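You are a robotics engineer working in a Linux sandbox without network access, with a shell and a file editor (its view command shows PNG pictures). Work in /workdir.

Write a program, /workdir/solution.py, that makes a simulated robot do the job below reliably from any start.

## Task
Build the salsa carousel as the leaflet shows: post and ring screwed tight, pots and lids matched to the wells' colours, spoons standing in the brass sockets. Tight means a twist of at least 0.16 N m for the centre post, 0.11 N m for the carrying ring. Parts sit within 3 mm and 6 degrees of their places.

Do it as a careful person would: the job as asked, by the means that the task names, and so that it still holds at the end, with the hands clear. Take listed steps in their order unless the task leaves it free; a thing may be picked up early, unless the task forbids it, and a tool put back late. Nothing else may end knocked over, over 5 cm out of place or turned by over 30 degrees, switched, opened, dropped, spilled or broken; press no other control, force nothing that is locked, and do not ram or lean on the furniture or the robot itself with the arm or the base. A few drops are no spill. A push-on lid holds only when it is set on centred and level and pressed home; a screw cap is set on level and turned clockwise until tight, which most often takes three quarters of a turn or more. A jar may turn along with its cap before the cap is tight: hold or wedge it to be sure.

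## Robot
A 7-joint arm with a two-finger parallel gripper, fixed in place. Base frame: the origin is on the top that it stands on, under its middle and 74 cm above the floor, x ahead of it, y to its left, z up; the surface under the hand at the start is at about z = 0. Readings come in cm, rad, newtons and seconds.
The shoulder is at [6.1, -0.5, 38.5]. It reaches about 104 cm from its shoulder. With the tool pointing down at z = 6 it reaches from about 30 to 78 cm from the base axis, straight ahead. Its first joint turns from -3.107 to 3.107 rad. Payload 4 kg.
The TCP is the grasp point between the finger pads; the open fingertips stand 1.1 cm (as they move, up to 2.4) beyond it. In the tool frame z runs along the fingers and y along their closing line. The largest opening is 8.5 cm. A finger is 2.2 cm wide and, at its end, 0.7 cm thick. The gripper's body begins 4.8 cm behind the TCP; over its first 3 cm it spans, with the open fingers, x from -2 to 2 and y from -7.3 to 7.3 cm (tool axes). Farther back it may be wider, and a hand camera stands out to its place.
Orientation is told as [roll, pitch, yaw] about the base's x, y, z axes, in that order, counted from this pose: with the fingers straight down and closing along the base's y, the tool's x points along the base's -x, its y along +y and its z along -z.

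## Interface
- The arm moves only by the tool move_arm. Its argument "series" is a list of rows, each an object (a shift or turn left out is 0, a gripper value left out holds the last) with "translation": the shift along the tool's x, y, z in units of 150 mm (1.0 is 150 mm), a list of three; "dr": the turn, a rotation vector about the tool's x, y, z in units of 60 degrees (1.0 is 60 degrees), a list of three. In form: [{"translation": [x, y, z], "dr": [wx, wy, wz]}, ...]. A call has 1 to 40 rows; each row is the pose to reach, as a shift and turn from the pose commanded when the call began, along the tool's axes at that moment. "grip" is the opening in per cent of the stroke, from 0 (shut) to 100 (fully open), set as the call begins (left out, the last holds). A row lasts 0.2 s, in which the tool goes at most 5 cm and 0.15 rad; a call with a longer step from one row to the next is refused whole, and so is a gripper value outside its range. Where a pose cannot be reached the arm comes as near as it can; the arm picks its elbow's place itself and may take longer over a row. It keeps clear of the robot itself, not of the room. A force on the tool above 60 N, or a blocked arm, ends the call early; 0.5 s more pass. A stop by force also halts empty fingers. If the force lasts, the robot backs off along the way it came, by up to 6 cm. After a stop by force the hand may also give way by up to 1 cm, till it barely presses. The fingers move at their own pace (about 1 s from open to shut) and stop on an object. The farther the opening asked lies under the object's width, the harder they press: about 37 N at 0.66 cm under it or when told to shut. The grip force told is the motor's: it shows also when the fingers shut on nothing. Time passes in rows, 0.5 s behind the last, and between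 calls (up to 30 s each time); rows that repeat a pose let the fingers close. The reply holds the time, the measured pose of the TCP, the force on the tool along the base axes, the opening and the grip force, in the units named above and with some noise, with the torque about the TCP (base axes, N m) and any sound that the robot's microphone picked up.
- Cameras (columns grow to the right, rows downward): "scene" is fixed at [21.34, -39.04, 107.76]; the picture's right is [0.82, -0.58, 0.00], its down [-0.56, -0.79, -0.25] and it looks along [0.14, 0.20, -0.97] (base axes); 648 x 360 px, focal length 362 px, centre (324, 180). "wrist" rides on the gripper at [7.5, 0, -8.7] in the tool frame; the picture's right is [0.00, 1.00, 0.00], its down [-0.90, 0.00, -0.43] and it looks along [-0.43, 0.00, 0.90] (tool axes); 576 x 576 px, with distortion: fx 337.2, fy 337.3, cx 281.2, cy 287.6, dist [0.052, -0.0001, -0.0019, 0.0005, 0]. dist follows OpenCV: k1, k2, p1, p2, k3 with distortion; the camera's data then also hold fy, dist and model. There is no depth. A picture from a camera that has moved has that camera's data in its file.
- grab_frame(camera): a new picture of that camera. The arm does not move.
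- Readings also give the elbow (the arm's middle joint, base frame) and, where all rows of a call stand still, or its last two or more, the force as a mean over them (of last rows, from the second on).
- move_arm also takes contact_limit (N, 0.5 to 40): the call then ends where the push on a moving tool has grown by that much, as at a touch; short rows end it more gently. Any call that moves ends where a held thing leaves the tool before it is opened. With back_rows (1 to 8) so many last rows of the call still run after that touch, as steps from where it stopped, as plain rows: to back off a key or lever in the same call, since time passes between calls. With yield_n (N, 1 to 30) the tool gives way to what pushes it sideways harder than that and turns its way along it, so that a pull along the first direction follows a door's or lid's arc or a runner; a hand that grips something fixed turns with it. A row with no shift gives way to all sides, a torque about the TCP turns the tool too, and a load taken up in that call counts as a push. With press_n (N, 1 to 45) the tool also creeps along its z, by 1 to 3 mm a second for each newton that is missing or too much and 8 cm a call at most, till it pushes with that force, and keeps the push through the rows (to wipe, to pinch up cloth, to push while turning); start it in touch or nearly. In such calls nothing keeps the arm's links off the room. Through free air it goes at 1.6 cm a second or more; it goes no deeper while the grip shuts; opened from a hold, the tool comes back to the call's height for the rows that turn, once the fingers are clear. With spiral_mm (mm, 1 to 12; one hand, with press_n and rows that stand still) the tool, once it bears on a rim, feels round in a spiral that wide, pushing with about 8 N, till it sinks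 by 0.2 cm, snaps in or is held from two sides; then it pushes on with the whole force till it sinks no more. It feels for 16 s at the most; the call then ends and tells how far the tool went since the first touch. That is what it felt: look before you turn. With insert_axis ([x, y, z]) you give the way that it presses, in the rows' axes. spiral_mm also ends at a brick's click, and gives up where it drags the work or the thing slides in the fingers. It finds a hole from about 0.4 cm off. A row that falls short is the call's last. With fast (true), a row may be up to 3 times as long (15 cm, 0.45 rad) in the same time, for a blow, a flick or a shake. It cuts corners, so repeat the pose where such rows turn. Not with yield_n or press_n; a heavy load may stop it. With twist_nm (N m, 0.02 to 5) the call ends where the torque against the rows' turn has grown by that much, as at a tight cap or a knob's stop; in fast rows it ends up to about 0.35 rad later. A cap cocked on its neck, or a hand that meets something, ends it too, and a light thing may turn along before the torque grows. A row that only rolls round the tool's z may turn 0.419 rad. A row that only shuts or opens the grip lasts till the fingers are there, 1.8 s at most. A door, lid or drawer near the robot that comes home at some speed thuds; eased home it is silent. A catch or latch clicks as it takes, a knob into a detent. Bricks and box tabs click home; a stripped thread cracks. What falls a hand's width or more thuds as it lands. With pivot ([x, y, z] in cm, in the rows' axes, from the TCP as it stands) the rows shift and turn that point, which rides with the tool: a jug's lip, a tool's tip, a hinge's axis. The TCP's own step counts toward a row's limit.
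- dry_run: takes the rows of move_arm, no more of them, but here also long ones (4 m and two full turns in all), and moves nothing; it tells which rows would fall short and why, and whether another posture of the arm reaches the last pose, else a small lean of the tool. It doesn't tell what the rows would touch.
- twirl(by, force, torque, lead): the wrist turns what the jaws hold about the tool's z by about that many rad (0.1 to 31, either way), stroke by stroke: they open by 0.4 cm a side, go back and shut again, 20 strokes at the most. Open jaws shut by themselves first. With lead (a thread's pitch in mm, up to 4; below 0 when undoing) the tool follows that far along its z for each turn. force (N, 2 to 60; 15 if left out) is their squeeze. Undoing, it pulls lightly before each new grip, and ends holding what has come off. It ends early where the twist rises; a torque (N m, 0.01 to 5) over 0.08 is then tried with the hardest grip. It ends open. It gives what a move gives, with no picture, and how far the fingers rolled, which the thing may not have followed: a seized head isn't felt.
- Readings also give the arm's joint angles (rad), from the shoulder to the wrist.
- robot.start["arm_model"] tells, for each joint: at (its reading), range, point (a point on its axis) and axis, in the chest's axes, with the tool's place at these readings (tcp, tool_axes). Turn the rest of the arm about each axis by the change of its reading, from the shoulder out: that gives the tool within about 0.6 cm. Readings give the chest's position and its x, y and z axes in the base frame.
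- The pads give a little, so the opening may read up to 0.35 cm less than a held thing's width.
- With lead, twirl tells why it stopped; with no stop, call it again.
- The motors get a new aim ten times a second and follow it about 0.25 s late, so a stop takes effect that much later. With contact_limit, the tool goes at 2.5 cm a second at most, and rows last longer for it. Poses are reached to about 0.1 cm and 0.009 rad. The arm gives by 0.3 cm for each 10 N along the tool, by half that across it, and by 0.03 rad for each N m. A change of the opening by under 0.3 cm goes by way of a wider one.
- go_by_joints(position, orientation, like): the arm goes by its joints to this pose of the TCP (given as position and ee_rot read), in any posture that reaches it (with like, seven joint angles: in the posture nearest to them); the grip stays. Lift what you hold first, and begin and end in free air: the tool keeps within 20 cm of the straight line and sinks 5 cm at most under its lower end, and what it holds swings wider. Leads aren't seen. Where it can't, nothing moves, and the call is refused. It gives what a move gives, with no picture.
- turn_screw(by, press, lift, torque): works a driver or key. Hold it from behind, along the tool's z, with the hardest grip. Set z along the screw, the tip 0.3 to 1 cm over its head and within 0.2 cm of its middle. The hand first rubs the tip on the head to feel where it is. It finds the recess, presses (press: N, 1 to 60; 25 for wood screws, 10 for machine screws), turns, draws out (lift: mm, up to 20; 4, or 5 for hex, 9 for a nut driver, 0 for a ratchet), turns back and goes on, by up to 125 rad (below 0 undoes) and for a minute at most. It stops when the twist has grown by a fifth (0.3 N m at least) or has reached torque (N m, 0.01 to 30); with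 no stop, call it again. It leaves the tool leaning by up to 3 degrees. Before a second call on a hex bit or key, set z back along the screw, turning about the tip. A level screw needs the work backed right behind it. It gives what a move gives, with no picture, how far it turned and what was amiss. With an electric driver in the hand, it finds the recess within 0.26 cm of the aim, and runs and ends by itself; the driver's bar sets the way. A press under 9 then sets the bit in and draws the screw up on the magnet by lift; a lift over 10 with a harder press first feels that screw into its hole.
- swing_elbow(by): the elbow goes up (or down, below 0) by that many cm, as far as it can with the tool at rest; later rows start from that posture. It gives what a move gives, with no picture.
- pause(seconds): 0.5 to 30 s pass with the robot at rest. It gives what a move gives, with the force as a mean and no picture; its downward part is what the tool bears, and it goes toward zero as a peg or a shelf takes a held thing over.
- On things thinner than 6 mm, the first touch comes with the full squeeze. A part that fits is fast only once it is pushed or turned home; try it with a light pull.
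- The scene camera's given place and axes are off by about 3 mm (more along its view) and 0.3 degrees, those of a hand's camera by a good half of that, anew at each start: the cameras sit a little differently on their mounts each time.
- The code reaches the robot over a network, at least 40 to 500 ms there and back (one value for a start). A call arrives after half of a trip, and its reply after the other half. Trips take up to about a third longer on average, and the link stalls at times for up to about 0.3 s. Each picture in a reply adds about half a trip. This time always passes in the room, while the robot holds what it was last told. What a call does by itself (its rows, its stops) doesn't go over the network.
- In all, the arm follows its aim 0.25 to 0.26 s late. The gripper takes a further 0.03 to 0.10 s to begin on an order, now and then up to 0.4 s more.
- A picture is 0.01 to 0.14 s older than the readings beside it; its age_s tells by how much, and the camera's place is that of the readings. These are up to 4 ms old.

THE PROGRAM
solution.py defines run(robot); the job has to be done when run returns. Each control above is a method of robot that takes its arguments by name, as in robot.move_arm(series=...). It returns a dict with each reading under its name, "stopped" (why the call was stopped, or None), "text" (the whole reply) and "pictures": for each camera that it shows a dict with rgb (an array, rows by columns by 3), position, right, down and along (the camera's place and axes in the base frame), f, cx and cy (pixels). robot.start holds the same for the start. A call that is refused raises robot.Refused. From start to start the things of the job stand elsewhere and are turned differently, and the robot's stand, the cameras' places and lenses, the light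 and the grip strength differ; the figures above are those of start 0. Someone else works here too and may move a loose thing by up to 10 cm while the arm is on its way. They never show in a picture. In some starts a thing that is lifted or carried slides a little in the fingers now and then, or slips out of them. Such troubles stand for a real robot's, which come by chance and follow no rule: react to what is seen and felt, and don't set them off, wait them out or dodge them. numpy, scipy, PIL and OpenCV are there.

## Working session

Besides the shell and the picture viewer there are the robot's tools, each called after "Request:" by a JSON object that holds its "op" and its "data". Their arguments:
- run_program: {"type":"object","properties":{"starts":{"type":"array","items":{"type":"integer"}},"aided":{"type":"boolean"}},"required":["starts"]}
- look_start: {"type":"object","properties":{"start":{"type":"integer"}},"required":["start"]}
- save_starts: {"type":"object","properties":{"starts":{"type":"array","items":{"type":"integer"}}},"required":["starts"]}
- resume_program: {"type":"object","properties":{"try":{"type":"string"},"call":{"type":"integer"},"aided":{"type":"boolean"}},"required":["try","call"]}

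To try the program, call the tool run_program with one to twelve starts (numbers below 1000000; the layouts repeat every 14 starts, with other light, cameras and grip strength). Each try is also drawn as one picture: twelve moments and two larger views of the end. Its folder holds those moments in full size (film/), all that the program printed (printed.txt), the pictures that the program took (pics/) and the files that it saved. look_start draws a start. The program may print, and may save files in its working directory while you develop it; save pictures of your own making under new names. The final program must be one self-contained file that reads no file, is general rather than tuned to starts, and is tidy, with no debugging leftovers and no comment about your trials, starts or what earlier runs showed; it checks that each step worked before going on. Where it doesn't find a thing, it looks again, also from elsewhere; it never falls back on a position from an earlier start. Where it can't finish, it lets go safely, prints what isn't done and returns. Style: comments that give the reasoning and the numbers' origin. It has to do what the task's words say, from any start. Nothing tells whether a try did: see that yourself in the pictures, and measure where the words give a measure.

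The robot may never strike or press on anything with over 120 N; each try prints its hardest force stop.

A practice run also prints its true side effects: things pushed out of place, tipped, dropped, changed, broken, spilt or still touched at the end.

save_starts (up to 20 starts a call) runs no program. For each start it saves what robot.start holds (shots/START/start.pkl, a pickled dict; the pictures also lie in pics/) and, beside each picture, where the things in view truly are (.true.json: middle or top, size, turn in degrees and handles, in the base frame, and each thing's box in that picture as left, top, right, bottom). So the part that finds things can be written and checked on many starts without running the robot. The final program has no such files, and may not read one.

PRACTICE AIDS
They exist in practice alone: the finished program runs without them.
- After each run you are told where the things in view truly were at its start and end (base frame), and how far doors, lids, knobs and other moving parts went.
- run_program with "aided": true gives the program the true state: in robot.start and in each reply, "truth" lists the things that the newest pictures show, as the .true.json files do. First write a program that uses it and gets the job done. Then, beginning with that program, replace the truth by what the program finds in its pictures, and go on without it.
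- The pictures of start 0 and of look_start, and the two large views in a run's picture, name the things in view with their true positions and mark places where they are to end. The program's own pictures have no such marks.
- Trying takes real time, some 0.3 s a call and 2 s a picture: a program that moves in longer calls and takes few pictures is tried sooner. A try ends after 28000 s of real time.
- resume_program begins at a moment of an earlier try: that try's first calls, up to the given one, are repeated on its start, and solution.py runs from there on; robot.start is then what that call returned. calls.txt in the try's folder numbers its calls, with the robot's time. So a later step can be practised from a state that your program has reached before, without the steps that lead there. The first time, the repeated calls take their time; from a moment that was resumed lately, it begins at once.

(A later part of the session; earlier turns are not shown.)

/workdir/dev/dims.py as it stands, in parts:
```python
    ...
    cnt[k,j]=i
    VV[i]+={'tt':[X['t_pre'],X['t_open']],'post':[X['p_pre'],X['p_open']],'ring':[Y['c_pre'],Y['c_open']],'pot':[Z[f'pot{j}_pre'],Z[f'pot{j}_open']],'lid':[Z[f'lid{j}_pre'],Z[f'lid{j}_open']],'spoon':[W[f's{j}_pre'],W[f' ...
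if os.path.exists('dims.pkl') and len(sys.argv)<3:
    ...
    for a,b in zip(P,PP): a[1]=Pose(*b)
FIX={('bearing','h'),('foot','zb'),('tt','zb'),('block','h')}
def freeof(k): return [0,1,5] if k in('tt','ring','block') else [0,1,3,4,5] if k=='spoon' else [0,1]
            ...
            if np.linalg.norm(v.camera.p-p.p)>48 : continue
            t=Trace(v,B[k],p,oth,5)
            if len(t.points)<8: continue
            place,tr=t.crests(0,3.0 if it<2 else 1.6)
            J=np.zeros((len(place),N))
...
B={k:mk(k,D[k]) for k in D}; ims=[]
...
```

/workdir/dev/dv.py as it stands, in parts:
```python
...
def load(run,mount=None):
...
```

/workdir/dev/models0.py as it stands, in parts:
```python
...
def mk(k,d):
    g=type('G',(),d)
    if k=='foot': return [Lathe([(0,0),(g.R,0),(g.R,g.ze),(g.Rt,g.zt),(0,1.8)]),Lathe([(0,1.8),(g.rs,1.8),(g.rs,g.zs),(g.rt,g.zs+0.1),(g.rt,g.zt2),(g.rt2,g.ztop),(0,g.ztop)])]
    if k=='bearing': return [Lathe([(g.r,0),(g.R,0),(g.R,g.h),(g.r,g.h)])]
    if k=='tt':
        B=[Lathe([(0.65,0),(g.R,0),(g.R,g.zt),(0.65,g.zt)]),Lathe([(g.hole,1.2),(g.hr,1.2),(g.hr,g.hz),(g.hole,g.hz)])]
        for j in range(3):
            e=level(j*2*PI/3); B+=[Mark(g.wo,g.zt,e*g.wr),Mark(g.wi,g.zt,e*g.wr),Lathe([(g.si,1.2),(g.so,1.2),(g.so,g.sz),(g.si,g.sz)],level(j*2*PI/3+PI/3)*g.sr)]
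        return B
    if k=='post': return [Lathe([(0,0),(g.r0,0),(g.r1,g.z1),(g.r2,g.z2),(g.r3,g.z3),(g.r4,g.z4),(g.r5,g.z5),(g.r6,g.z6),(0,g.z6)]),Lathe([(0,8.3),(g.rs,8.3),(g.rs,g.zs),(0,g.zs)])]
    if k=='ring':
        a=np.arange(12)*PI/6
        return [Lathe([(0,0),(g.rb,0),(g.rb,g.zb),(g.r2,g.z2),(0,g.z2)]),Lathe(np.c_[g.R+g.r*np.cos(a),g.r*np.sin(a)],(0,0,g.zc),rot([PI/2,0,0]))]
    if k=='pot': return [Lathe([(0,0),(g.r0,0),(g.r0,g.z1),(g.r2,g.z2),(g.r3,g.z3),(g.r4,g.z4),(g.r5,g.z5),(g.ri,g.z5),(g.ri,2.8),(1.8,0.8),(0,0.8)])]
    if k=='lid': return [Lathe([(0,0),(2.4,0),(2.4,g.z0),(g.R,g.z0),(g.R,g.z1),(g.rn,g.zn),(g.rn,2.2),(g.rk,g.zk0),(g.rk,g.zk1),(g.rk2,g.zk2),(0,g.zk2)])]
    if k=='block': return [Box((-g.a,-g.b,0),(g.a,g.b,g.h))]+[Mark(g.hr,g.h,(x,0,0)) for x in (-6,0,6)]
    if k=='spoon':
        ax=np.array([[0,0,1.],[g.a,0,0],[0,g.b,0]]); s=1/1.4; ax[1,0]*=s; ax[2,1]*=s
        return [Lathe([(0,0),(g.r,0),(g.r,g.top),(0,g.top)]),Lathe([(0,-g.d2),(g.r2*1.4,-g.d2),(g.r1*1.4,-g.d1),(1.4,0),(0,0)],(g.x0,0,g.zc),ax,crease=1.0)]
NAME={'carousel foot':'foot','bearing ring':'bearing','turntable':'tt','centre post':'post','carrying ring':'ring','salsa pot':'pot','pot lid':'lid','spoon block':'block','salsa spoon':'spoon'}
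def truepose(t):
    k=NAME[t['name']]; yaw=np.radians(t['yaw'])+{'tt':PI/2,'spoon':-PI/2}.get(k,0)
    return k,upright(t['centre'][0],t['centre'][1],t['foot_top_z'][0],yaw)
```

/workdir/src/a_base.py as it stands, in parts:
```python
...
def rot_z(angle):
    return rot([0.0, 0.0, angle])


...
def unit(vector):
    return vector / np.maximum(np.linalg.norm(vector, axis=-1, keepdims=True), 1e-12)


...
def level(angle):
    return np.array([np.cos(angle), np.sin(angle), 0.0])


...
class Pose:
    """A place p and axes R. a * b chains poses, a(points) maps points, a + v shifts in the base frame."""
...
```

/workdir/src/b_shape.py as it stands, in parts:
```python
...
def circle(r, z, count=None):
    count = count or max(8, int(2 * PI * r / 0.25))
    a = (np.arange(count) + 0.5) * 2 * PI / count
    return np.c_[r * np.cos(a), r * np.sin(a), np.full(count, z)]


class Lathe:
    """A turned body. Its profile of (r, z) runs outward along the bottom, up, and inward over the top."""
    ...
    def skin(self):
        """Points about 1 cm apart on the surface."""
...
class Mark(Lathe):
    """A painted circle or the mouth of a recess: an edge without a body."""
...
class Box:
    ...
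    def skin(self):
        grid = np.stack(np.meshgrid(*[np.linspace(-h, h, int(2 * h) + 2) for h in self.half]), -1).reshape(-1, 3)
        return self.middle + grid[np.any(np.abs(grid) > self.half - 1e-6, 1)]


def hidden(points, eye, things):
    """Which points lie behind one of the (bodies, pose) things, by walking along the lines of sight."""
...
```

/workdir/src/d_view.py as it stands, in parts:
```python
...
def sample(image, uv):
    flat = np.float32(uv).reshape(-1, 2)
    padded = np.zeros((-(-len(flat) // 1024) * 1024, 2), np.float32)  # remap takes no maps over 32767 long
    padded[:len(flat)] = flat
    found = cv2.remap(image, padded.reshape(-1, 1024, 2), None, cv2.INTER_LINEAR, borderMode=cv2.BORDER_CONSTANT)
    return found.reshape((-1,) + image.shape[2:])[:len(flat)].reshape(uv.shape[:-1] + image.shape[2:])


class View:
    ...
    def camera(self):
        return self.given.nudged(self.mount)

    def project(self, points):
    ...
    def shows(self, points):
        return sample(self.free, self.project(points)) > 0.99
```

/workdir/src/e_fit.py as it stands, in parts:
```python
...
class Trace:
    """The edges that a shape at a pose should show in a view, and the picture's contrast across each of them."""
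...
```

View /workdir/dev/m1.png

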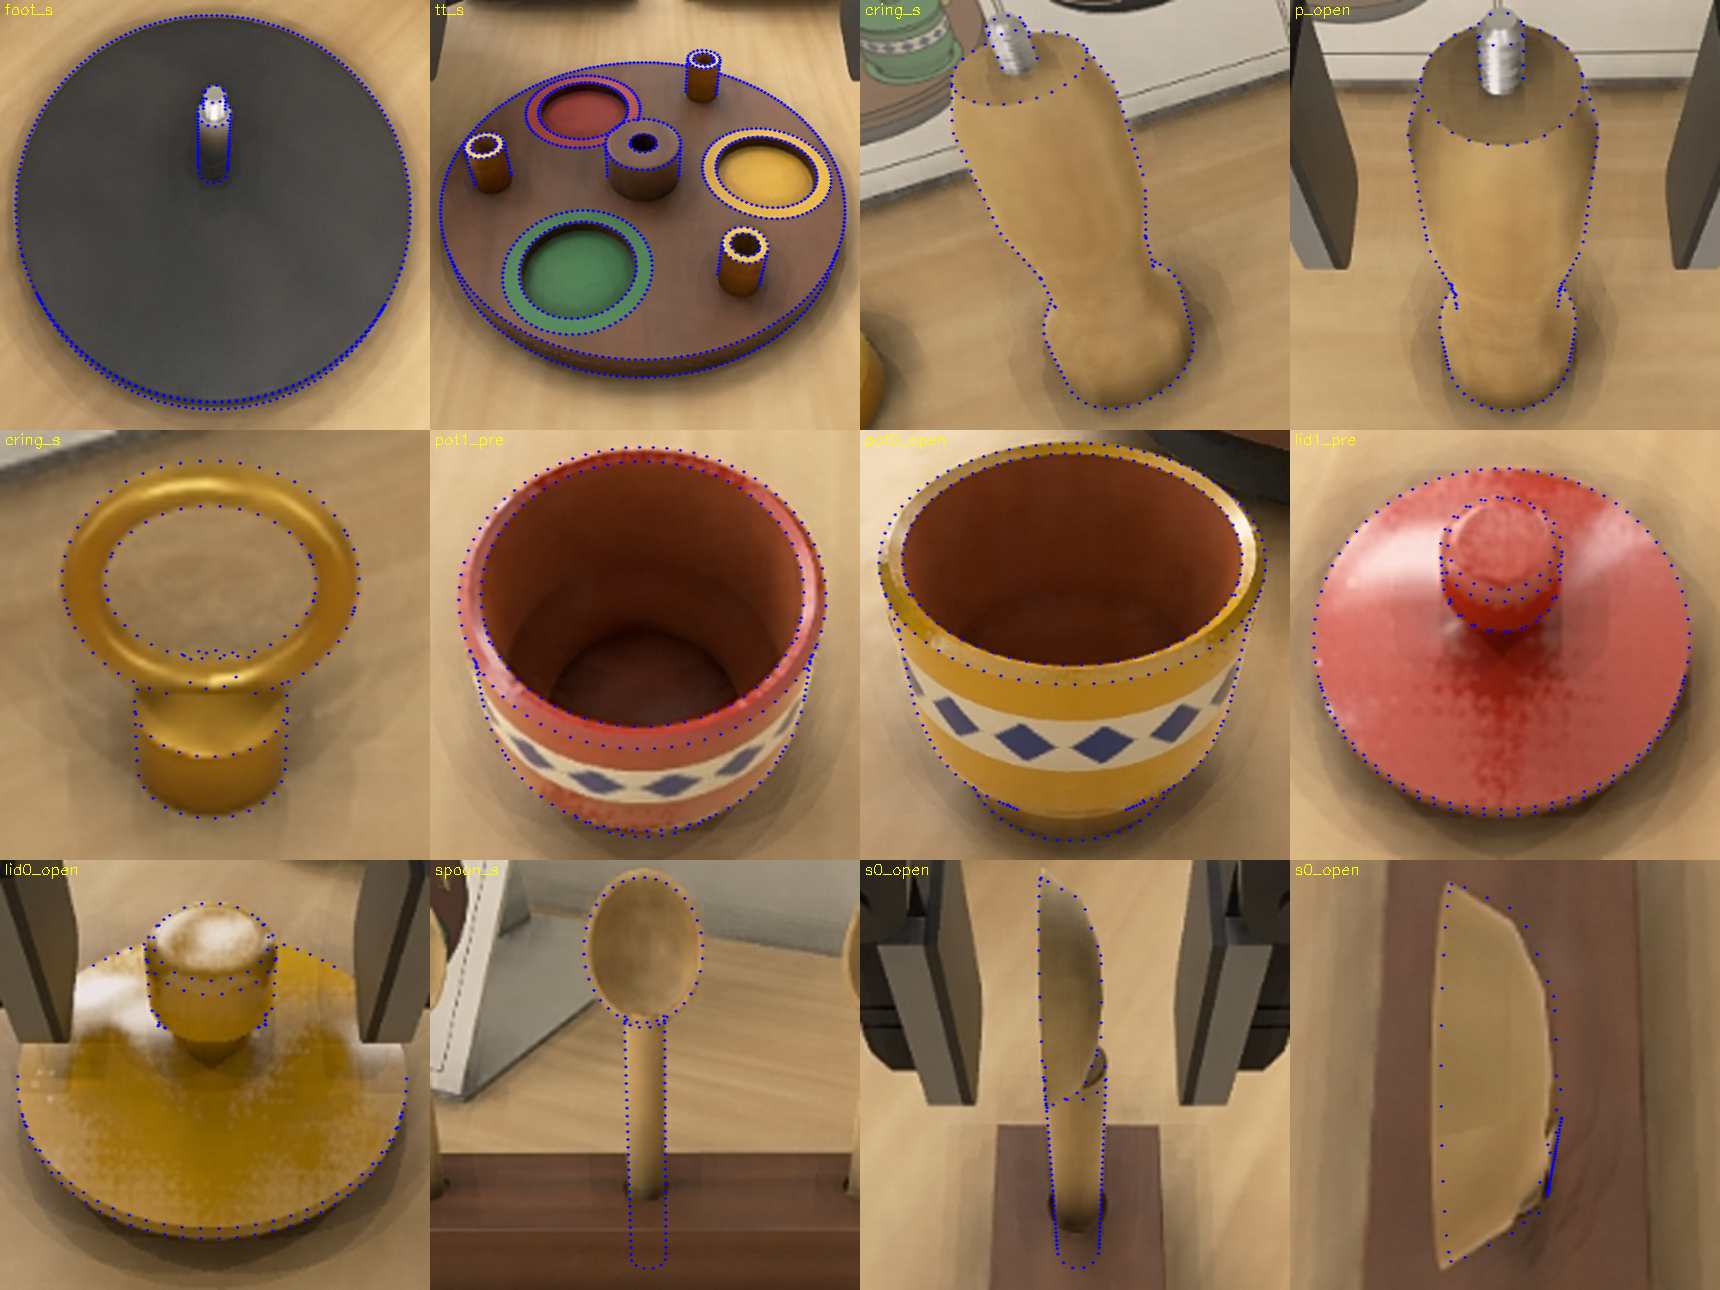

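```bash
cd /workdir/dev; python - <<'E'
s=open('models0.py').read()
a=s.index("D=dict("); b=s.index("def mk")
s=s[:a]+'''D=dict(
foot=dict(Rb=7.8,R=7.98,zb=0.2,ze=1.15,Rt=7.7,zt=1.35,rs=0.6,zs=6.55,rt=0.39,zt2=7.65,rt2=0.3,ztop=7.8),
bearing=dict(R=2.4,h=1.0,r=0.63,c=0.07),
tt=dict(Rb=9.7,R=9.8,zb=0.1,zt=1.45,zm=1.46,hr=1.79,hz=3.62,hole=0.63,wr=6.2,wo=3.2,wi=2.51,sr=7.4,so=0.89,si=0.56,sz=3.86),
post=dict(r0=1.48,r1=1.5,z1=1.68,r2=1.07,z2=2.52,r3=1.1,z3=3.68,r4=1.4,z4=5.23,r5=1.39,z5=7.65,r6=1.09,z6=8.55,rs=0.29,zs=9.35,rs2=0.2,zs2=9.5),
ring=dict(rb=1.08,zb=1.23,r2=0.4,z2=1.8,zc=3.36,R=1.68,r=0.29),
pot=dict(r0=2.31,z1=0.75,r2=2.85,z2=1.9,r3=3.0,z3=2.6,r4=2.93,z4=4.37,r5=3.0,z5=5.05,r6=2.9,z6=5.23,ri=2.64,zb0=3.0,zb1=4.1,rb0=2.98,rb1=2.94),
lid=dict(R=2.99,z0=0.7,z1=0.97,rn=0.6,zn=1.8,rk=0.88,zk0=2.36,zk1=3.27,rk2=0.7,zk2=3.41),
block=dict(a=8,b=1.8,h=3,hr=0.55),
spoon=dict(r=0.5,top=7.55,zc=9.45,a=1.39,b=1.85,x0=0.45,r1=0.83,d1=0.53,r2=0.38,d2=0.78),
)
'''+s[b:]
s=s.replace("Lathe([(0,0),(g.R,0),(g.R,g.ze),(g.Rt,g.zt),(0,1.8)]),Lathe([(0,1.8),(g.rs,1.8),(g.rs,g.zs),(g.rt,g.zs+0.1),(g.rt,g.zt2),(g.rt2,g.ztop),(0,g.ztop)])","Lathe([(0,0),(g.Rb,0),(g.R,g.zb),(g.R,g.ze),(g.Rt,g.zt),(0,1.8)],crease=9),Lathe([(0,1.5),(g.rs,1.5),(g.rs,g.zs),(g.rt,g.zs+0.1),(g.rt,g.zt2),(g.rt2,g.ztop),(0,g.ztop)],crease=1.0)")
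s=s.replace("Lathe([(g.r,0),(g.R,0),(g.R,g.h),(g.r,g.h)])","Lathe([(g.r,0),(g.R-g.c,0),(g.R,g.c),(g.R,g.h-g.c),(g.R-g.c,g.h),(g.r,g.h)],crease=1.0)")
s=s.replace("(0.65,0),(g.R,0),(g.R,g.zt),(0.65,g.zt)]),","(0.65,0),(g.Rb,0),(g.R,0.15),(g.R,g.zt-0.12),(g.R-0.12,g.zt),(0.65,g.zt)],crease=1.2),").replace("Mark(g.wo,g.zt,e*g.wr),Mark(g.wi,g.zt,e*g.wr)","Mark(g.wo,g.zm,e*g.wr),Mark(g.wi,g.zm,e*g.wr)")
s=s.replace("(g.rs,g.zs),(0,g.zs)])]","(g.rs,g.zs),(g.rs2,g.zs2),(0,g.zs2)],crease=9)]")
s=s.replace("(g.r5,g.z5),(g.ri,g.z5),(g.ri,2.8),(1.8,0.8),(0,0.8)])]","(g.r5,g.z5),(g.r6,g.z6),(g.ri,g.z6),(g.ri,2.8),(1.8,0.8),(0,0.8)],crease=1.3),Mark(g.rb0,g.zb0),Mark(g.rb1,g.zb1)]")
s=s.replace("(g.rk2,g.zk2),(0,g.zk2)])]","(g.rk2,g.zk2),(0,g.zk2)],crease=1.4)]")
open('models0.py','w').write(s)
s=open('dims.py').read()
s=s.replace("'spoon':[W[f's{j}_pre'],W[f's{j}_open']]","'spoon':[W[f's0_pre'],W[f's0_open']]*2").replace("FIX={('bearing','h'),('foot','zb'),","FIX={('bearing','h'),('pot','rb0'),('pot','rb1'),")
s=s.replace("t=Trace(v,B[k],p,oth,5)","t=Trace(v,B[k],p,oth,6)").replace("3.0 if it<2","4.0 if it<2")
open('dims.py','w').write(s)
E
python dims.py 6 fresh | tail -11; python -c "
import cv2; a=cv2.imread('m1.png'); cv2.imwrite('m1.png',cv2.resize(a,None,fx=0.75,fy=0.75,interpolation=cv2.INTER_AREA))"
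```

```text
5 [-0.1004 -0.0437 -0.1753 -0.0004  0.0023 -0.0015] {'foot': 0.14, 'bearing': 0.36, 'tt': 0.22, 'post': 0.32, 'ring': 0.28, 'pot': 0.34, 'lid': 0.28, 'block': 0.25, 'spoon': 0.28}
foot {'Rb': 7.79, 'R': 7.98, 'zb': 0.42, 'ze': 1.14, 'Rt': 7.7, 'zt': 1.35, 'rs': 0.6, 'zs': 6.53, 'rt': 0.39, 'zt2': 7.65, 'rt2': 0.38, 'ztop': 7.71}
bearing {'R': 2.36, 'h': 1.0, 'r': 0.65, 'c': 0.04}
tt {'Rb': 9.7, 'R': 9.82, 'zb': 0.1, 'zt': 1.51, 'zm': 1.47, 'hr': 1.77, 'hz': 3.61, 'hole': 0.63, 'wr': 6.2, 'wo': 3.2, 'wi': 2.51, 'sr': 7.4, 'so': 0.89, 'si': 0.56, 'sz': 3.86}
post {'r0': 1.48, 'r1': 1.5, 'z1': 1.69, 'r2': 1.08, 'z2': 2.38, 'r3': 1.08, 'z3': 3.63, 'r4': 1.38, 'z4': 5.04, 'r5': 1.4, 'z5': 7.61, 'r6': 1.09, 'z6': 8.59, 'rs': 0.29, 'zs': 9.44, 'rs2': 0.22, 'zs2': 9.57}
ring {'rb': 1.08, 'zb': 1.23, 'r2': 0.28, 'z2': 1.83, 'zc': 3.36, 'R': 1.68, 'r': 0.29}
pot {'r0': 2.27, 'z1': 0.62, 'r2': 2.93, 'z2': 1.94, 'r3': 3.01, 'z3': 2.4, 'r4': 2.93, 'z4': 4.42, 'r5': 2.99, 'z5': 5.29, 'r6': 2.99, 'z6': 5.28, 'ri': 2.64, 'zb0': 3.29, 'zb1': 4.07, 'rb0': 2.98, 'rb1': 2.94}
lid {'R': 2.98, 'z0': 0.69, 'z1': 0.99, 'rn': 0.79, 'zn': 1.73, 'rk': 0.88, 'zk0': 2.37, 'zk1': 3.26, 'rk2': 0.7, 'zk2': 3.43}
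block {'a': 8.0, 'b': 1.8, 'h': 3.0, 'hr': 0.54}
spoon {'r': 0.5, 'top': 7.58, 'zc': 9.46, 'a': 1.41, 'b': 1.77, 'x0': 0.38, 'r1': 0.81, 'd1': 0.5, 'r2': 0.4, 'd2': 0.77}
foot [0.05 0.02] 0.0 0.0 | bearing [0.02 0.09] 0.0 0.0 | tt [0.03 0.05] 0.2 0.0 | pot [0.05 0.05] 0.0 0.0 | lid [0.04 0.03] 0.0 0.0 | spoon [-0.    0.03] 0.2 0.4 | pot [-0.    0.05] 0.0 0.0 | lid [ 0.04 -0.02] 0.0 0.0 | spoon [0.07 0.06] 0.1 0.4 | pot [0.04 0.01] 0.0 0.0 | lid [ 0.05 -0.03] 0.0 0.0 | spoon [0.03 0.01] 0.2 0.3 | post [-0.03  0.03] 0.0 0.0 | ring [-0.01 -0.  ] 0.0 0.0 | block [0.07 0.07] -0.1 0.0 | 
```

View /workdir/dev/m1.png

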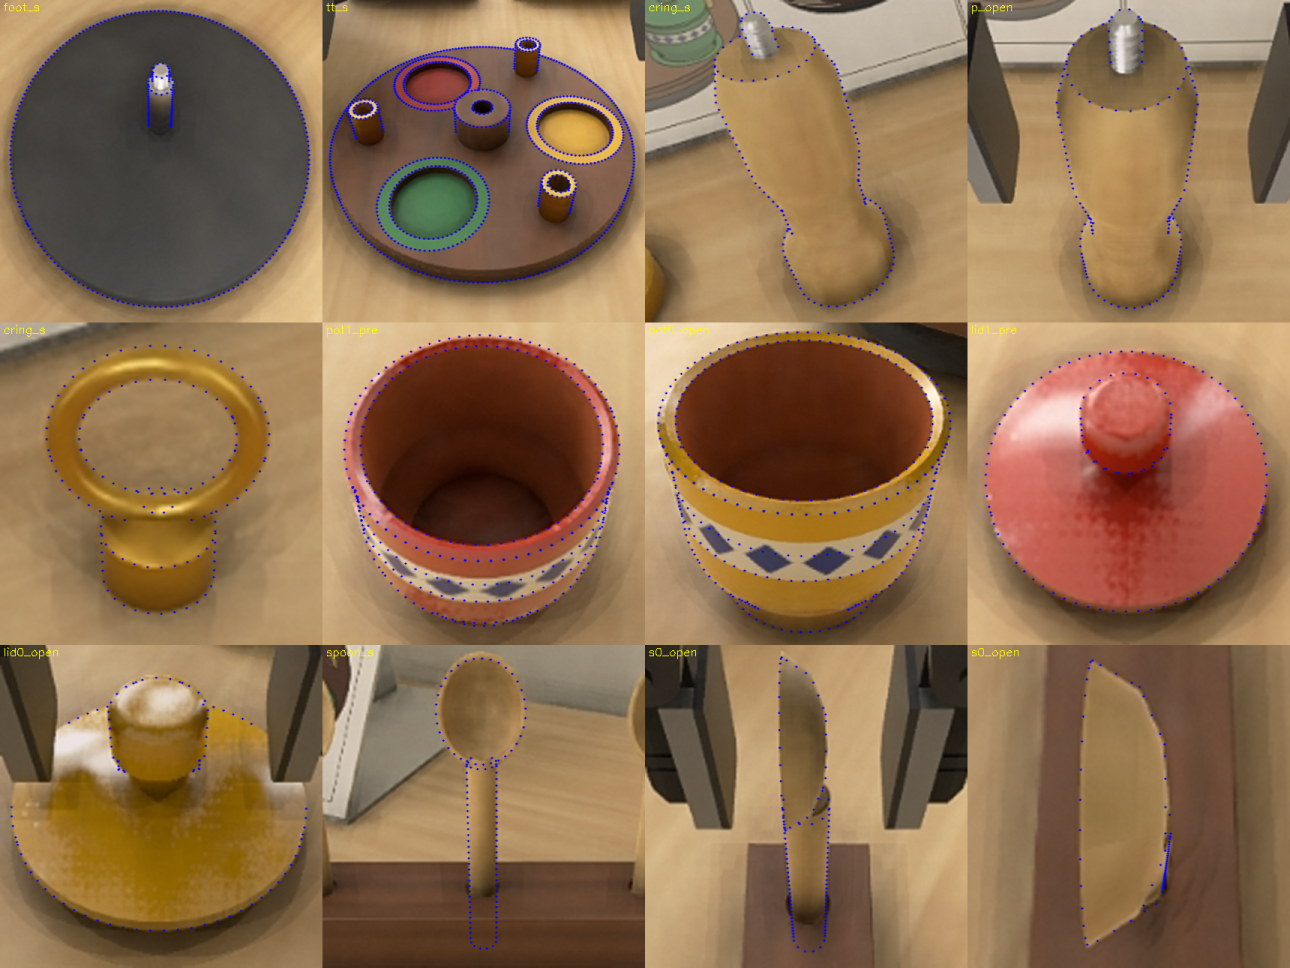

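```bash
cd /workdir/dev; cat > t4.py <<'E'
from models0 import *
import json
D0,m,PP=pickle.load(open('dims.pkl','rb')); B={k:mk(k,D0[k]) for k in D0}
def truth(s):
    T=json.load(open(glob.glob(f'/workdir/shots/{s%14}/pics/*scene.true.json')[0])); return T
S={}
tabs=[]
for run in sorted(glob.glob('/workdir/runs/013_*')):
    V=load(os.path.basename(run)); T={}
    for v in V.values():
        for t in v.truth:
            if t['name'] in NAME: T[t['name'],tuple(t['centre'])]=t
    P=[truepose(t) for t in T.values()]; things=[(B[k],p) for k,p in P]
    foot=[p for k,p in P if k=='foot'][0]
    tt=[]
    for v in V.values():
        px=v.soft[v.free>0.5][::37]+4; c=np.c_[np.log(px[:,0]/px[:,1]),np.log(px[:,2]/px[:,1]),np.log(px[:,1])]
        g=foot(np.vstack([circle(r,0) for r in (10,12,15,18)])); g=g[v.shows(g)]; g=g[~hidden(g,v.camera.p,things)]
        px=sample(v.soft,v.project(g))+4; t=np.median(np.c_[np.log(px[:,0]/px[:,1]),np.log(px[:,2]/px[:,1]),np.log(px[:,1])],0); tt.append(t)
        def add(name,pts):
            pts=pts[v.shows(pts)]; pts=pts[~hidden(pts,v.camera.p,things)]
            if len(pts)==0 or v.name=='sv3' and name not in('brown','well0','well1','well2') or v.name=='sv0': return
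            px=sample(v.soft,v.project(pts))+4; c=np.c_[np.log(px[:,0]/px[:,1]),np.log(px[:,2]/px[:,1]),np.log(px[:,1])]-t
            if name in('lid','rim','potside'):
                md=np.median(c,0); name+='_g' if md[0]<-0.2 else '_r' if md[0]>0.22 and md[1]>-0.35 else '_y'
            S.setdefault(name,[]).append(c)
        add('table',g)
        for k,p in P:
            if k=='foot': add('dark',p(np.vstack([circle(r,1.75) for r in (3,5,7)]))); add('spindle',p(circle(0.15,7.8)))
            if k=='bearing': add('brass',p(circle(1.5,1.02))); add('hole',p(circle(0.2,1.02)))
            if k=='lid': add('lid',p(np.vstack([circle(2.4,1.25),circle(1.5,1.55)])))
            if k=='pot': add('rim',p(circle(2.8,5.3))); add('inside',p(circle(1.5,5.3)))
            if k=='post': add('post',p(np.vstack([circle(0.75,8.6),circle(1.42,6.5)]))); add('stud',p(circle(0.08,9.6)))
            if k=='ring': add('ring',p(circle(1.68,0)@rot([PI/2,0,0]).T+[0,0,3.36]+unit(p.inv()(v.camera.p))*0.32))
            if k=='block': add('block',p(np.array([[x,y,3.01] for x in range(-7,8) for y in (-1.3,1.3)])))
            if k=='tt':
                add('brown',p(circle(9.5,1.5)))
                for j in range(3): add(f'well{j}',p(circle(2.85,1.52)+level(j*2*PI/3)*6.2))
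    tt=np.array(tt); print(run[-7:],np.round(tt.min(0),2),np.round(tt.max(0),2))
for k,c in S.items():
    c=np.vstack(c); print(f'{k:8s}',*[np.round(np.percentile(c[:,i],[2,15,50,85,98]),2) for i in range(3)])
E
python t4.py
```

```text
_start0 [ 0.16 -0.34  5.05] [ 0.18 -0.32  5.23]
_start1 [ 0.15 -0.3   5.  ] [ 0.16 -0.28  5.16]
start10 [ 0.15 -0.31  4.98] [ 0.16 -0.29  5.08]
start13 [ 0.16 -0.32  4.96] [ 0.17 -0.3   5.1 ]
start17 [ 0.2  -0.35  4.78] [ 0.22 -0.33  5.07]
_start2 [ 0.2  -0.37  5.01] [ 0.22 -0.35  5.23]
start21 [ 0.15 -0.28  4.94] [ 0.16 -0.27  5.11]
_start4 [ 0.17 -0.32  4.97] [ 0.18 -0.3   5.07]
_start5 [ 0.19 -0.3   4.86] [ 0.2  -0.28  5.05]
_start6 [ 0.18 -0.29  5.05] [ 0.19 -0.27  5.21]
_start8 [ 0.19 -0.37  5.11] [ 0.2  -0.36  5.24]
_start9 [ 0.17 -0.3   4.96] [ 0.17 -0.29  5.06]
table    [-0.05 -0.02  0.    0.02  0.04] [-0.06 -0.02  0.    0.03  0.06] [-0.45 -0.14  0.    0.09  0.2 ]
dark     [-0.19 -0.17 -0.15 -0.14 -0.13] [0.25 0.26 0.28 0.3  0.31] [-1.   -0.92 -0.79 -0.69 -0.62]
spindle  [-0.16 -0.15 -0.14 -0.12 -0.11] [0.21 0.23 0.25 0.27 0.29] [-0.8  -0.14  0.03  0.21  0.37]
brown    [-0.17  0.03  0.09  0.14  0.23] [-0.27  0.01  0.07  0.14  0.28] [-1.28 -0.87 -0.6  -0.42 -0.11]
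well2    [-0.63 -0.58 -0.52 -0.41 -0.11] [-0.14 -0.09 -0.04  0.01  0.07] [-0.78 -0.52 -0.33 -0.22 -0.16]
rim_r    [0.03 0.18 0.36 0.57 0.81] [-0.34 -0.02  0.09  0.18  0.24] [-1.79 -0.86 -0.48 -0.18  0.03]
inside   [0.18 0.37 0.5  0.63 0.74] [-0.76 -0.53 -0.28 -0.06  0.13] [-2.09 -1.77 -1.41 -1.04 -0.79]
lid_r    [0.1  0.42 0.58 0.65 0.89] [-0.01  0.1   0.13  0.15  0.18] [-1.1  -0.85 -0.69 -0.52 -0.22]
rim_g    [-0.54 -0.43 -0.29 -0.15  0.08] [-0.17 -0.11 -0.05  0.05  0.17] [-0.82 -0.5  -0.24 -0.04  0.21]
lid_g    [-0.71 -0.62 -0.55 -0.47 -0.34] [-0.2  -0.12 -0.08 -0.01  0.12] [-0.54 -0.39 -0.24 -0.09  0.1 ]
rim_y    [-0.32 -0.05  0.04  0.16  0.56] [-0.97 -0.54 -0.22  0.    0.19] [-1.56 -0.49 -0.02  0.17  0.33]
lid_y    [-0.02  0.05  0.09  0.1   0.12] [-0.95 -0.72 -0.59 -0.45 -0.19] [-0.31 -0.18 -0.03  0.1   0.2 ]
post     [-0.11  0.    0.02  0.04  0.07] [-0.19 -0.13 -0.08 -0.03  0.19] [-0.44 -0.25 -0.12  0.01  0.1 ]
ring     [-0.    0.04  0.09  0.18  0.23] [-0.96 -0.76 -0.55 -0.35 -0.13] [-0.57 -0.46 -0.24 -0.01  0.14]
block    [0.03 0.14 0.17 0.19 0.21] [-0.1  -0.04 -0.    0.03  0.05] [-0.99 -0.9  -0.83 -0.74 -0.21]
brass    [0.05 0.07 0.08 0.1  0.12] [-0.69 -0.68 -0.66 -0.63 -0.59] [-0.22 -0.14 -0.05  0.02  0.08]
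hole     [0.01 0.08 0.21 0.27 0.32] [-1.65 -1.2  -0.78 -0.21 -0.06] [-2.19 -1.87 -1.51 -1.02 -0.48]
well1    [0.2  0.32 0.49 0.67 0.76] [0.03 0.1  0.18 0.24 0.3 ] [-1.17 -0.96 -0.69 -0.44 -0.25]
stud     [-0.16 -0.14 -0.1  -0.03  0.  ] [-0.04  0.07  0.2   0.24  0.27] [-0.49 -0.13  0.01  0.15  0.3 ]
well0    [0.02 0.04 0.06 0.08 0.13] [-0.7  -0.61 -0.48 -0.31 -0.12] [-0.47 -0.09  0.04  0.12  0.19]
```

```bash
cd /workdir/src; cat > f_parts.py <<'E'

# ---------------------------------------------------------------- the kit

WOOD, DARK, WHITE, BROWN, RED, GREEN, YELLOW, CLAY, OPEN = (1 << k for k in range(9))
COLOURS = {'yellow': YELLOW, 'red': RED, 'green': GREEN}  # the order of the wells, anticlockwise
WELLS = [6.2 * level(k * 2 * PI / 3) for k in range(3)]   # in the turntable's axes, x toward the yellow well
SOCKETS = [7.4 * level((k + 0.5) * 2 * PI / 3) for k in range(3)]
HOLES = [np.array([x, 0.0, 0.0]) for x in (-6, 0, 6)]     # in the spoon block


def rings(*sizes, count=12):
    return np.vstack([circle(r, z, count) for r, z in sizes])


def row_of(xs, ys, z):
    return np.array([(x, y, z) for x in xs for y in ys], float)


class Part:
    """A thing of the kit: origin in the middle of its underside, z up. Sizes are in cm, from close-up pictures.

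    probes lists (paints, points): where the upright part shows one of these paints, or none of them if negative.
    """

    def __init__(self, name, bodies, probes, turns=0):
        self.name, self.bodies, self.probes = name, bodies, probes
        self.turns = turns  # how many yaws the search has to try; 0 for a round part
        self.skin = np.vstack([body.skin() for body in bodies if not isinstance(body, Mark)])
        self.radius = np.hypot(self.skin[:, 0], self.skin[:, 1]).max()
        self.height = self.skin[:, 2].max()
        self.pose = None


def make_foot():
    disc = Lathe([(0, 0), (7.8, 0), (7.98, 0.4), (7.98, 1.15), (7.7, 1.35), (0, 1.8)], crease=PI)
    spindle = Lathe([(0, 1.5), (0.6, 1.5), (0.6, 6.53), (0.39, 6.63), (0.39, 7.7), (0.3, 7.8), (0, 7.8)], crease=1)
    return Part('foot', [disc, spindle], [(DARK, rings((4, 1.6), (7.3, 1.4))), (-DARK, rings((9, 0.5), count=24))])


def make_bearing():
    body = Lathe([(0.65, 0), (2.32, 0), (2.37, 0.05), (2.37, 0.95), (2.32, 1), (0.65, 1)], crease=1)
    return Part('bearing ring', [body], [(YELLOW, rings((1.2, 1), (1.9, 1))), (-YELLOW, rings((3, 0.5))),
                                         (-YELLOW, rings((0.15, 1), count=4))])


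def make_turntable():
    bodies = [Lathe([(0.65, 0), (9.7, 0), (9.81, 0.15), (9.81, 1.38), (9.7, 1.48), (0.65, 1.48)], crease=1.2),
              Lathe([(0.63, 1.2), (1.77, 1.2), (1.77, 3.61), (0.63, 3.61)])]
    bodies += [Mark(r, 1.48, well) for well in WELLS for r in (3.2, 2.51)]
    bodies += [Lathe([(0.56, 1.2), (0.89, 1.2), (0.89, 3.86), (0.56, 3.86)], socket) for socket in SOCKETS]
    probes = [(BROWN, rings((1.2, 3.6), (9.4, 1.4))), (-BROWN, rings((11, 0.7), count=18))]
    probes += [(paint, rings((2.8, 1.5), (1.2, 1.2), count=6) + well) for paint, well in zip(COLOURS.values(), WELLS)]
    return Part('turntable', bodies, probes, turns=48)


def make_post():
    wood = Lathe([(0, 0), (1.48, 0), (1.5, 1.69), (1.08, 2.42), (1.08, 3.63), (1.39, 5.1), (1.4, 7.62), (1.09, 8.57),
                  (0, 8.57)])
    stud = Lathe([(0, 8.3), (0.29, 8.3), (0.29, 9.42), (0.22, 9.54), (0, 9.54)], crease=PI)
    return Part('centre post', [wood, stud], [(WHITE, rings((0.08, 9.3), count=3)),
                                              (WOOD, rings((0.9, 8), (0.9, 5), (1, 1), count=6))])


def make_ring():
    base = Lathe([(0, 0), (1.08, 0), (1.08, 1.23), (0.35, 1.8), (0, 1.8)])
    on_edge = rot([PI / 2, 0, 0])  # the loop stands in the part's xz plane
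    loop = Lathe(circle(0.29, 0, 12)[:, :2] + (1.68, 0), (0, 0, 3.36), on_edge)
    return Part('carrying ring', [base, loop],
                [(YELLOW, rings((0.5, 1.2), count=6)), (YELLOW, circle(1.68, 0, 12) @ on_edge.T + 3.36 * UP),
                 (-YELLOW, rings((2.0, 0), (2.8, 2)))], turns=12)


def make_pot(colour):
    body = Lathe([(0, 0), (2.28, 0), (2.28, 0.65), (2.9, 1.9), (3.0, 2.5), (2.93, 4.4), (2.99, 5.26), (2.64, 5.26),
                  (2.64, 2.8), (1.8, 0.8), (0, 0.8)], crease=1.7)
    return Part(colour + ' pot', [body, Mark(2.64, 5.26), Mark(2.99, 3.29), Mark(2.96, 4.07)],
                [(CLAY, rings((1, 5.2), (2.1, 5.2), count=8)), (-CLAY, rings((3.4, 5.2))),
                 (COLOURS[colour], rings((2.87, 5.2), count=24))])


def make_lid(colour):
    body = Lathe([(0, 0), (2.4, 0), (2.4, 0.69), (2.98, 0.69), (2.98, 0.99), (0.7, 1.76), (0.65, 2.2), (0.88, 2.37),
                  (0.88, 3.26), (0.7, 3.42), (0, 3.42)], crease=1.4)
    paint = COLOURS[colour]
    return Part(colour + ' lid', [body], [(paint, rings((1.6, 1.5), (2.6, 1.1))), (WOOD, rings((3.8, 0.6))),
                                          (paint, rings((0.2, 1.7), (0.3, 3.2), count=4))])


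def make_block():
    bodies = [Box((-8, -1.8, 0), (8, 1.8, 3))] + [Mark(0.55, 3, hole) for hole in HOLES]
    along = np.linspace(-7.3, 7.3, 9)
    return Part('spoon block', bodies, [(BROWN, row_of(along, (-1.2, 1.2), 3)), (-BROWN, row_of(along, (-3.2, 3.2), 1.5)),
                                        (-BROWN, row_of((-9.3, 9.3), (-1, 0, 1), 1.5))], turns=36)


def make_spoon(number):
    """The bowl is hollow toward the part's x."""
    handle = Lathe([(0, 0), (0.5, 0), (0.5, 7.58), (0, 7.58)])
    bowl = Lathe([(0, -0.77), (0.56, -0.77), (1.14, -0.5), (1.4, 0), (0, 0)], (0.385, 0, 9.46),
                 [(0, 0, 1), (1, 0, 0), (0, 1.27, 0)], crease=1)
    return Part('spoon %d' % number, [handle, bowl], [])


def make_leaflet():
    """An A3 page on a stand; the origin is in the middle of its foot and it leans back toward y by 27 degrees."""
    along = np.linspace(-20.3, 20.3, 15)
    margins = np.vstack([row_of((-20.6, 20.6), (0.51 * z,), z) for z in (2, 4, 6, 8)])
    return Part('leaflet', [Box((-21, 0, 0), (21, 1, 1))],
                [(WHITE, row_of(along, (0.25,), 0.5)), (WOOD, row_of(along, (-1.2,), 0)), (WHITE, margins),
                 (-WHITE, row_of((-22.5, 22.5), (0, 0.5, 1), 0.3))], turns=144)

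E
cat > g_detect.py <<'E'

# ---------------------------------------------------------------- finding things by their colours

def tints(view):
    """Red and blue against green, and brightness, all as logarithms."""
    log = np.log(view.soft + 4)
    return log[..., 0] - log[..., 1], log[..., 2] - log[..., 1], log[..., 1]


def table_tint(views):
    """The commonest warm tint in views of the table: the reference that takes out the light's colour cast."""
    u, v = np.concatenate([np.array(tints(view)[:2])[:, view.free > 0][:, ::7] for view in views], 1)
    counts, us, vs = np.histogram2d(u, v, (np.arange(0.04, 0.4, 0.01), np.arange(-0.6, -0.1, 0.01)))
    i, j = np.unravel_index(cv2.GaussianBlur(counts, (0, 0), 1.5).argmax(), counts.shape)
    return us[i] + 0.005, vs[j] + 0.005


def paint_map(view, table):
    """For each pixel the paints that it may be. The bounds lie midway between the kit's colours and the table's."""
    u, v, light = tints(view)
    u, v = u - table[0], v - table[1]
    bare = (np.abs(u) < 0.05) & (np.abs(v) < 0.07) & (view.free > 0)
    light = light - (np.percentile(light[bare], 60) if bare.sum() > 500 else np.log(160))
    grey = (u < -0.05) & (u > -0.28) & (v > 0.13)
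    paints = (WOOD * ((np.abs(u) < 0.09) & (v > -0.24) & (v < 0.12) & (light > -0.55))
              + DARK * (grey & (light < -0.45)) + WHITE * (grey & (light > -0.55))
              + BROWN * ((u > 0) & (u < 0.28) & (v > -0.2) & (v < 0.22) & (light < -0.38))
              + RED * ((u > 0.22) & (v > -0.05) & (light > -1.3)) + GREEN * (u < -0.25)
              + YELLOW * ((v < -0.26) & (u > -0.1) & (u < 0.27) & (light > -0.8))
              + CLAY * ((u > 0.25) & (v < 0.08) & (light < -0.75)))
    return np.uint16((paints + OPEN) * (view.free > 0))


def paints_at(view, points):
    uv = np.clip(np.rint(view.project(points)), 0, np.array(view.paints.shape[::-1]) - 1).astype(int)
    return view.paints[uv[..., 1], uv[..., 0]]


def likeness(views, probes, places, axes):
    """How well the colours suit a part at each of the places: the geometric mean of its probes' shares of hits."""
    result = np.ones(len(places))
    for paint, points in probes:
        alive = np.flatnonzero(result > 0)
        spots = places[alive, None] + points @ axes.T
        hits, seen = np.zeros(len(alive)), np.zeros(len(alive))
        for view in views:
            paints = paints_at(view, spots)
            seen += (paints > 0).sum(1)
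            hits += ((paints > 0) & ((paints & abs(paint) > 0) == (paint > 0))).sum(1)
        # What no view shows counts against the part, but only a little.
        share = hits / np.maximum(seen, 0.6 * len(points))
        result[alive] *= np.where(share > 0.12, share, 0)
    return result ** (1 / len(probes))


def candidates(views, part, centre, span, rests=None, most=5):
    """The best poses, by colour alone, of a part that rests on the table within span of centre."""
    step = 0.25 if part.radius < 2.2 else 0.5 if part.radius < 12 else 0.7
    ticks = np.arange(-span, span + step, step)
    places = np.stack(np.meshgrid(centre[0] + ticks, centre[1] + ticks, [0.0]), -1).reshape(-1, 3)
    paint, points = part.probes[0]
    middle = points[np.argsort(np.hypot(points[:, 0], points[:, 1]))[:3]] * (0.5, 0.5, 1)
    places = places[np.any([paints_at(view, places[:, None] + middle) & paint for view in views], (0, 2))]
    rests = rests or [rot_z(k * 2 * PI / max(part.turns, 1)) for k in range(max(part.turns, 1))]
    scores = np.array([likeness(views, part.probes, places, axes) for axes in rests])
    found, best = [], scores.max(0)
    while len(found) < most and best.size and best.max() > 0.35:
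        k = best.argmax()
        found.append((best[k], Pose(places[k], rests[scores[:, k].argmax()])))
        best[np.linalg.norm(places - places[k], axis=1) < 2.5] = 0
    return found

E
cd /workdir/dev; cat > t5.py <<'E'
from models0 import *
import time
def kit():
    return [make_leaflet(),make_foot(),make_turntable(),make_block()]+[make_pot(c) for c in COLOURS]+[make_lid(c) for c in COLOURS]+[make_bearing(),make_ring(),make_post()]
KEY={'foot':'carousel foot','turntable':'turntable','spoon block':'spoon block','bearing ring':'bearing ring','carrying ring':'carrying ring','centre post':'centre post','leaflet':'salsa carousel leaflet'}
for run in sorted(glob.glob('/workdir/runs/013_*'))[int(sys.argv[1])::2]:
    V=load(os.path.basename(run)); T={}
    for v in V.values():
        for t in v.truth: T[t['name'],tuple(t['centre'])]=t
    views=[v for n,v in V.items() if n.startswith('sv')]
    tab=table_tint(views)
    for v in views: v.paints=paint_map(v,tab)
    t0=time.time(); out=[]
    for p in kit():
        key=KEY.get(p.name) or ('salsa pot' if 'pot' in p.name else 'pot lid')
        tr=[t for t in T.values() if t['name']==key]
        tp=[np.array(t['centre'][:2])-(9.65*level(np.radians(t['yaw'])+PI/2)[:2] if p.name=='leaflet' else 0) for t in tr]
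        C=candidates(views,p,np.array([30,0.]) if 'start0' in run else np.array([28,28.]),50)
        s=p.name[:1]+p.name.split()[-1][:4]+':'
        for sc,pose in C[:3]:
            sup=0
            if p.name!='leaflet':
                free=np.eye(6)[[0,1,5] if p.turns else [0,1]]*[.6,.6,0,0,0,0.3 if p.radius<3 else 0.1]
                pose,sup,n=fit(views,p.bodies,pose,free)
            e=min(np.linalg.norm(pose.p[:2]-q) for q in tp)
            s+=f'{sc:.2f}/{sup:.2f}'.replace('0.','.')+('*' if e<0.4 else f'({e:.0f})' if e>2 else f'({e:.1f})')+','
        out.append(s)
    print(run[-7:],f'{time.time()-t0:.0f}s',' '.join(out))
E
python t5.py 0 > o0.txt & python t5.py 1 > o1.txt; wait; cat o0.txt o1.txt
```

```text
_start0 25s lleaf:1.00/.00*,.80/.00(33),.74/.00(32), ffoot:1.00/.91*,.75/.16(2),.75/.29(1.7), tturn:.93/.94*,.61/.34(1.5),.61/.30(2), sbloc:.89/.73*,.87/.33(57),.86/.35(44), ypot:.73/.85*,.50/.44(68), rpot:.76/.78*,.49/.33(49),.42/.37(50), gpot:.91/.85*, ylid:.99/.95*,.88/.39(28),.72/.30(2), rlid:.99/.89*,.72/.49(1.7),.63/.30(3), glid:.99/.88*,.68/.37(2),.65/.34(34), bring:1.00/.73*,.74/.48(36),.73/.28(3), cring:.89/.85*,.87/.33(15),.86/.50(30), cpost:1.00/.06(63),1.00/.75*,.97/.09(72),
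start10 29s lleaf:.99/.00(0.5),.82/.00(50),.82/.00(16), ffoot:1.00/.73*,.82/.21(33),.79/.32(35), tturn:.94/.81*,.61/.27(1.6),.60/.36(2), sbloc:.84/.37(45),.84/.26(13),.83/.29(46), ypot:.80/.65*,.39/.45(69), rpot:.75/.64*,.46/.35(16),.41/.34(17), gpot:.83/.66*, ylid:.99/.76*,.86/.33(27),.72/.33(42), rlid:.95/.73(0.5),.74/.24(2),.73/.53(1.3), glid:1.00/.70*,.66/.34(1.9),.64/.44(1.8), bring:1.00/.63*,.71/.48(40),.70/.45(38), cring:.97/.58*,.89/.49(36),.86/.49(33), cpost:.98/.56*,.94/.24(71),.94/.29(69),
start17 35s lleaf:.99/.00(0.6),.89/.00(57),.89/.00(30), ffoot:1.00/.74(0.4),.77/.24(27),.75/.28(30), tturn:.92/.63*,.60/.30(1.7),.56/.35(2), sbloc:.85/.31(76),.84/.35(55),.84/.26(15), ypot:.65/.73*, rpot:.73/.75*,.46/.35(45),.40/.29(47), gpot:.79/.75*, ylid:.99/.68*,.85/.33(28),.70/.41(42), rlid:.96/.74*,.69/.31(2),.67/.41(1.9), glid:.96/.72*,.68/.41(1.8),.65/.43(1.7), bring:.96/.74*,.74/.37(39),.70/.29(39), cring:.94/.37(31),.92/.61*,.92/.50(35), cpost:.99/.12(51),.98/.08(53),.98/.12(56),
start21 38s lleaf:.97/.00(0.5),.88/.00(53),.85/.00(57), ffoot:1.00/.93*,.85/.27(28),.85/.21(35), tturn:.95/.88*,.63/.38(1.6),.63/.33(1.6), sbloc:.85/.40(73),.85/.42(43),.84/.38(57), ypot:.77/.86*,.49/.45(68),.42/.41(66), rpot:.84/.82*,.48/.35(46),.44/.52(16), gpot:.80/.85*, ylid:1.00/.88*,.87/.47(26),.72/.29(2), rlid:.96/.88*,.74/.56(1.5),.70/.57(1.7), glid:1.00/.85*,.68/.37(2),.66/.42(2), bring:1.00/.83*,.83/.33(28),.73/.31(23), cring:.97/.82*,.89/.63(37),.89/.38(24), cpost:.97/.21(64),.97/.19(49),.97/.07(46),
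_start5 36s lleaf:.98/.00*,.80/.00(32),.79/.00(49), ffoot:1.00/.90*,.86/.34(28),.79/.24(32), tturn:.83/.86*,.57/.29(1.7),.56/.31(1.7), sbloc:.86/.28(49),.84/.33(47),.83/.38(55), ypot:.66/.72*, rpot:.76/.72*,.46/.38(41),.40/.38(40), gpot:.74/.78*, ylid:.99/.93*,.88/.38(29),.68/.24(2), rlid:.93/.81*,.71/.44(1.8),.69/.24(3), glid:1.00/.77*,.65/.38(2.0),.64/.33(3), bring:1.00/.76*,.76/.38(17),.76/.30(17), cring:.94/.72*,.90/.32(41),.86/.34(41), cpost:1.00/.08(59),.99/.10(48),.98/.07(49),
_start8 28s lleaf:.99/.00(0.5),.84/.00(50),.82/.00(17), ffoot:1.00/.87*,.83/.19(36),.82/.19(29), tturn:.94/.93*,.60/.34(1.6),.59/.36(1.8), sbloc:.85/.35(38),.83/.36(38),.83/.37(52), ypot:.72/.87*,.49/.46(65),.41/.43(67), rpot:.86/.73*,.47/.35(20),.40/.33(49), gpot:.79/.84*, ylid:1.00/.77*,.85/.56(29),.72/.33(1.6), rlid:.92/.83*,.70/.26(3),.68/.32(3), glid:1.00/.68*,.68/.42(1.9),.64/.39(2), bring:1.00/.80*,.70/.29(28),.69/.29(3), cring:.98/.75*,.91/.37(41),.88/.56(29), cpost:.98/.68*,.97/.16(40),.97/.05(52),
_start1 26s lleaf:.96/.00(0.7),.85/.00(53),.83/.00(51), ffoot:1.00/.83*,.83/.24(32),.82/.15(28), tturn:.97/.75*,.61/.32(1.7),.59/.32(1.5), sbloc:.86/.27(40),.84/.63*,.84/.24(32), ypot:.79/.72*,.54/.44(65),.50/.42(64), rpot:.87/.69*,.43/.30(45),.37/.45(12), gpot:.95/.74*, ylid:.98/.77*,.88/.40(27),.72/.36(27), rlid:.99/.75*,.72/.29(3),.71/.45(1.8), glid:.99/.68*,.67/.34(2),.65/.33(3), bring:1.00/.72*,.72/.38(31),.71/.47(19), cring:.98/.67*,.91/.41(26),.86/.48(35), cpost:.97/.20(63),.97/.24(46),.94/.06(43),
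start13 35s lleaf:1.00/.00(0.5),.85/.00(50),.79/.00(43), ffoot:1.00/.82*,.88/.24(30),.82/.29(36), tturn:.94/.82*,.62/.30(2),.60/.26(2), sbloc:.87/.44(76),.85/.31(57),.84/.35(57), ypot:.67/.78*,.50/.44(62), rpot:.79/.77*,.50/.32(10),.44/.38(44), gpot:.89/.68*, ylid:.97/.70*,.86/.38(26),.71/.26(3), rlid:.91/.71(0.5),.69/.24(2),.67/.28(3), glid:1.00/.69*,.71/.41(2),.64/.42(1.3), bring:.99/.77*,.70/.44(26),.67/.38(3), cring:.95/.72*,.86/.34(29),.83/.56(32), cpost:.99/.75*,.97/.10(42),.97/.26(65),
_start2 37s lleaf:1.00/.00(0.8),.83/.00(57),.83/.00(61), ffoot:1.00/.81*,.86/.20(31),.85/.25(37), tturn:.91/.84*,.65/.31(1.3),.60/.34(1.9), sbloc:.88/.30(25),.85/.29(56),.84/.25(54), ypot:.76/.75*,.52/.41(61),.44/.38(60), rpot:.91/.66*,.45/.33(42),.43/.45(18), gpot:.87/.70*, ylid:.97/.89*,.88/.35(30),.66/.27(42), rlid:1.00/.76*,.73/.23(3),.70/.28(3), glid:1.00/.66*,.65/.30(2.0),.62/.36(1.9), bring:1.00/.80*,.76/.32(3),.70/.50(38), cring:.97/.74*,.92/.43(57),.88/.58(35), cpost:.98/.10(33),.98/.05(35),.98/.07(38),
_start4 40s lleaf:.98/.00(0.9),.80/.00(49),.79/.00(53), ffoot:1.00/.89*,.81/.15(39),.78/.30(35), tturn:.89/.87*,.61/.26(2),.58/.31(2), sbloc:.83/.28(30),.83/.28(31),.83/.41(0.6), ypot:.72/.80*,.42/.31(67), rpot:.87/.78*,.53/.35(47),.46/.39(13), gpot:.96/.80*, ylid:.99/.87*,.88/.38(29),.71/.33(42), rlid:.96/.82*,.72/.58(1.5),.70/.26(2), glid:.98/.82*,.64/.35(35),.64/.33(3), bring:1.00/.87*,.74/.29(3),.70/.38(37), cring:.94/.72*,.86/.44(26),.83/.30(31), cpost:1.00/.73*,.98/.05(41),.97/.11(56),
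_start6 31s lleaf:1.00/.00(1.1),.90/.00(65),.90/.00(62), ffoot:1.00/.77(0.5),.82/.26(29),.75/.36(1.5), tturn:.89/.86(0.5),.57/.36(2),.57/.29(2), sbloc:.85/.34(45),.84/.37(59),.83/.44(76), ypot:.84/.85(0.4),.37/.32(40), rpot:.74/.72(0.6),.61/.40(41),.45/.34(39), gpot:.87/.69(0.6), ylid:.99/.78(0.7),.88/.46(31),.71/.46(2), rlid:.92/.72(0.9),.71/.27(2),.66/.27(2), glid:.99/.71(0.6),.66/.36(3),.64/.40(2), bring:1.00/.74(0.4),.72/.47(37),.69/.25(35), cring:.95/.69(0.8),.89/.35(25),.86/.35(19), cpost:.99/.08(44),.98/.22(36),.98/.12(49),
_start9 28s lleaf:.98/.00*,.84/.00(49),.83/.00(54), ffoot:1.00/.92*,.86/.21(28),.79/.26(30), tturn:.91/.92*,.62/.38(1.4),.58/.37(1.9), sbloc:.85/.26(15),.84/.77*,.83/.36(45), ypot:.67/.86*,.47/.39(60), rpot:.86/.74*,.49/.38(14),.40/.47(13), gpot:.81/.83*, ylid:.98/.93*,.85/.38(29),.70/.40(44), rlid:.97/.86*,.71/.50(1.9),.69/.26(2), glid:.99/.79*,.69/.37(35),.66/.49(1.6), bring:1.00/.78*,.72/.52(40),.71/.37(40), cring:.97/.74*,.87/.47(36),.86/.38(16), cpost:.98/.79*,.97/.31(61),.94/.33(72),
```

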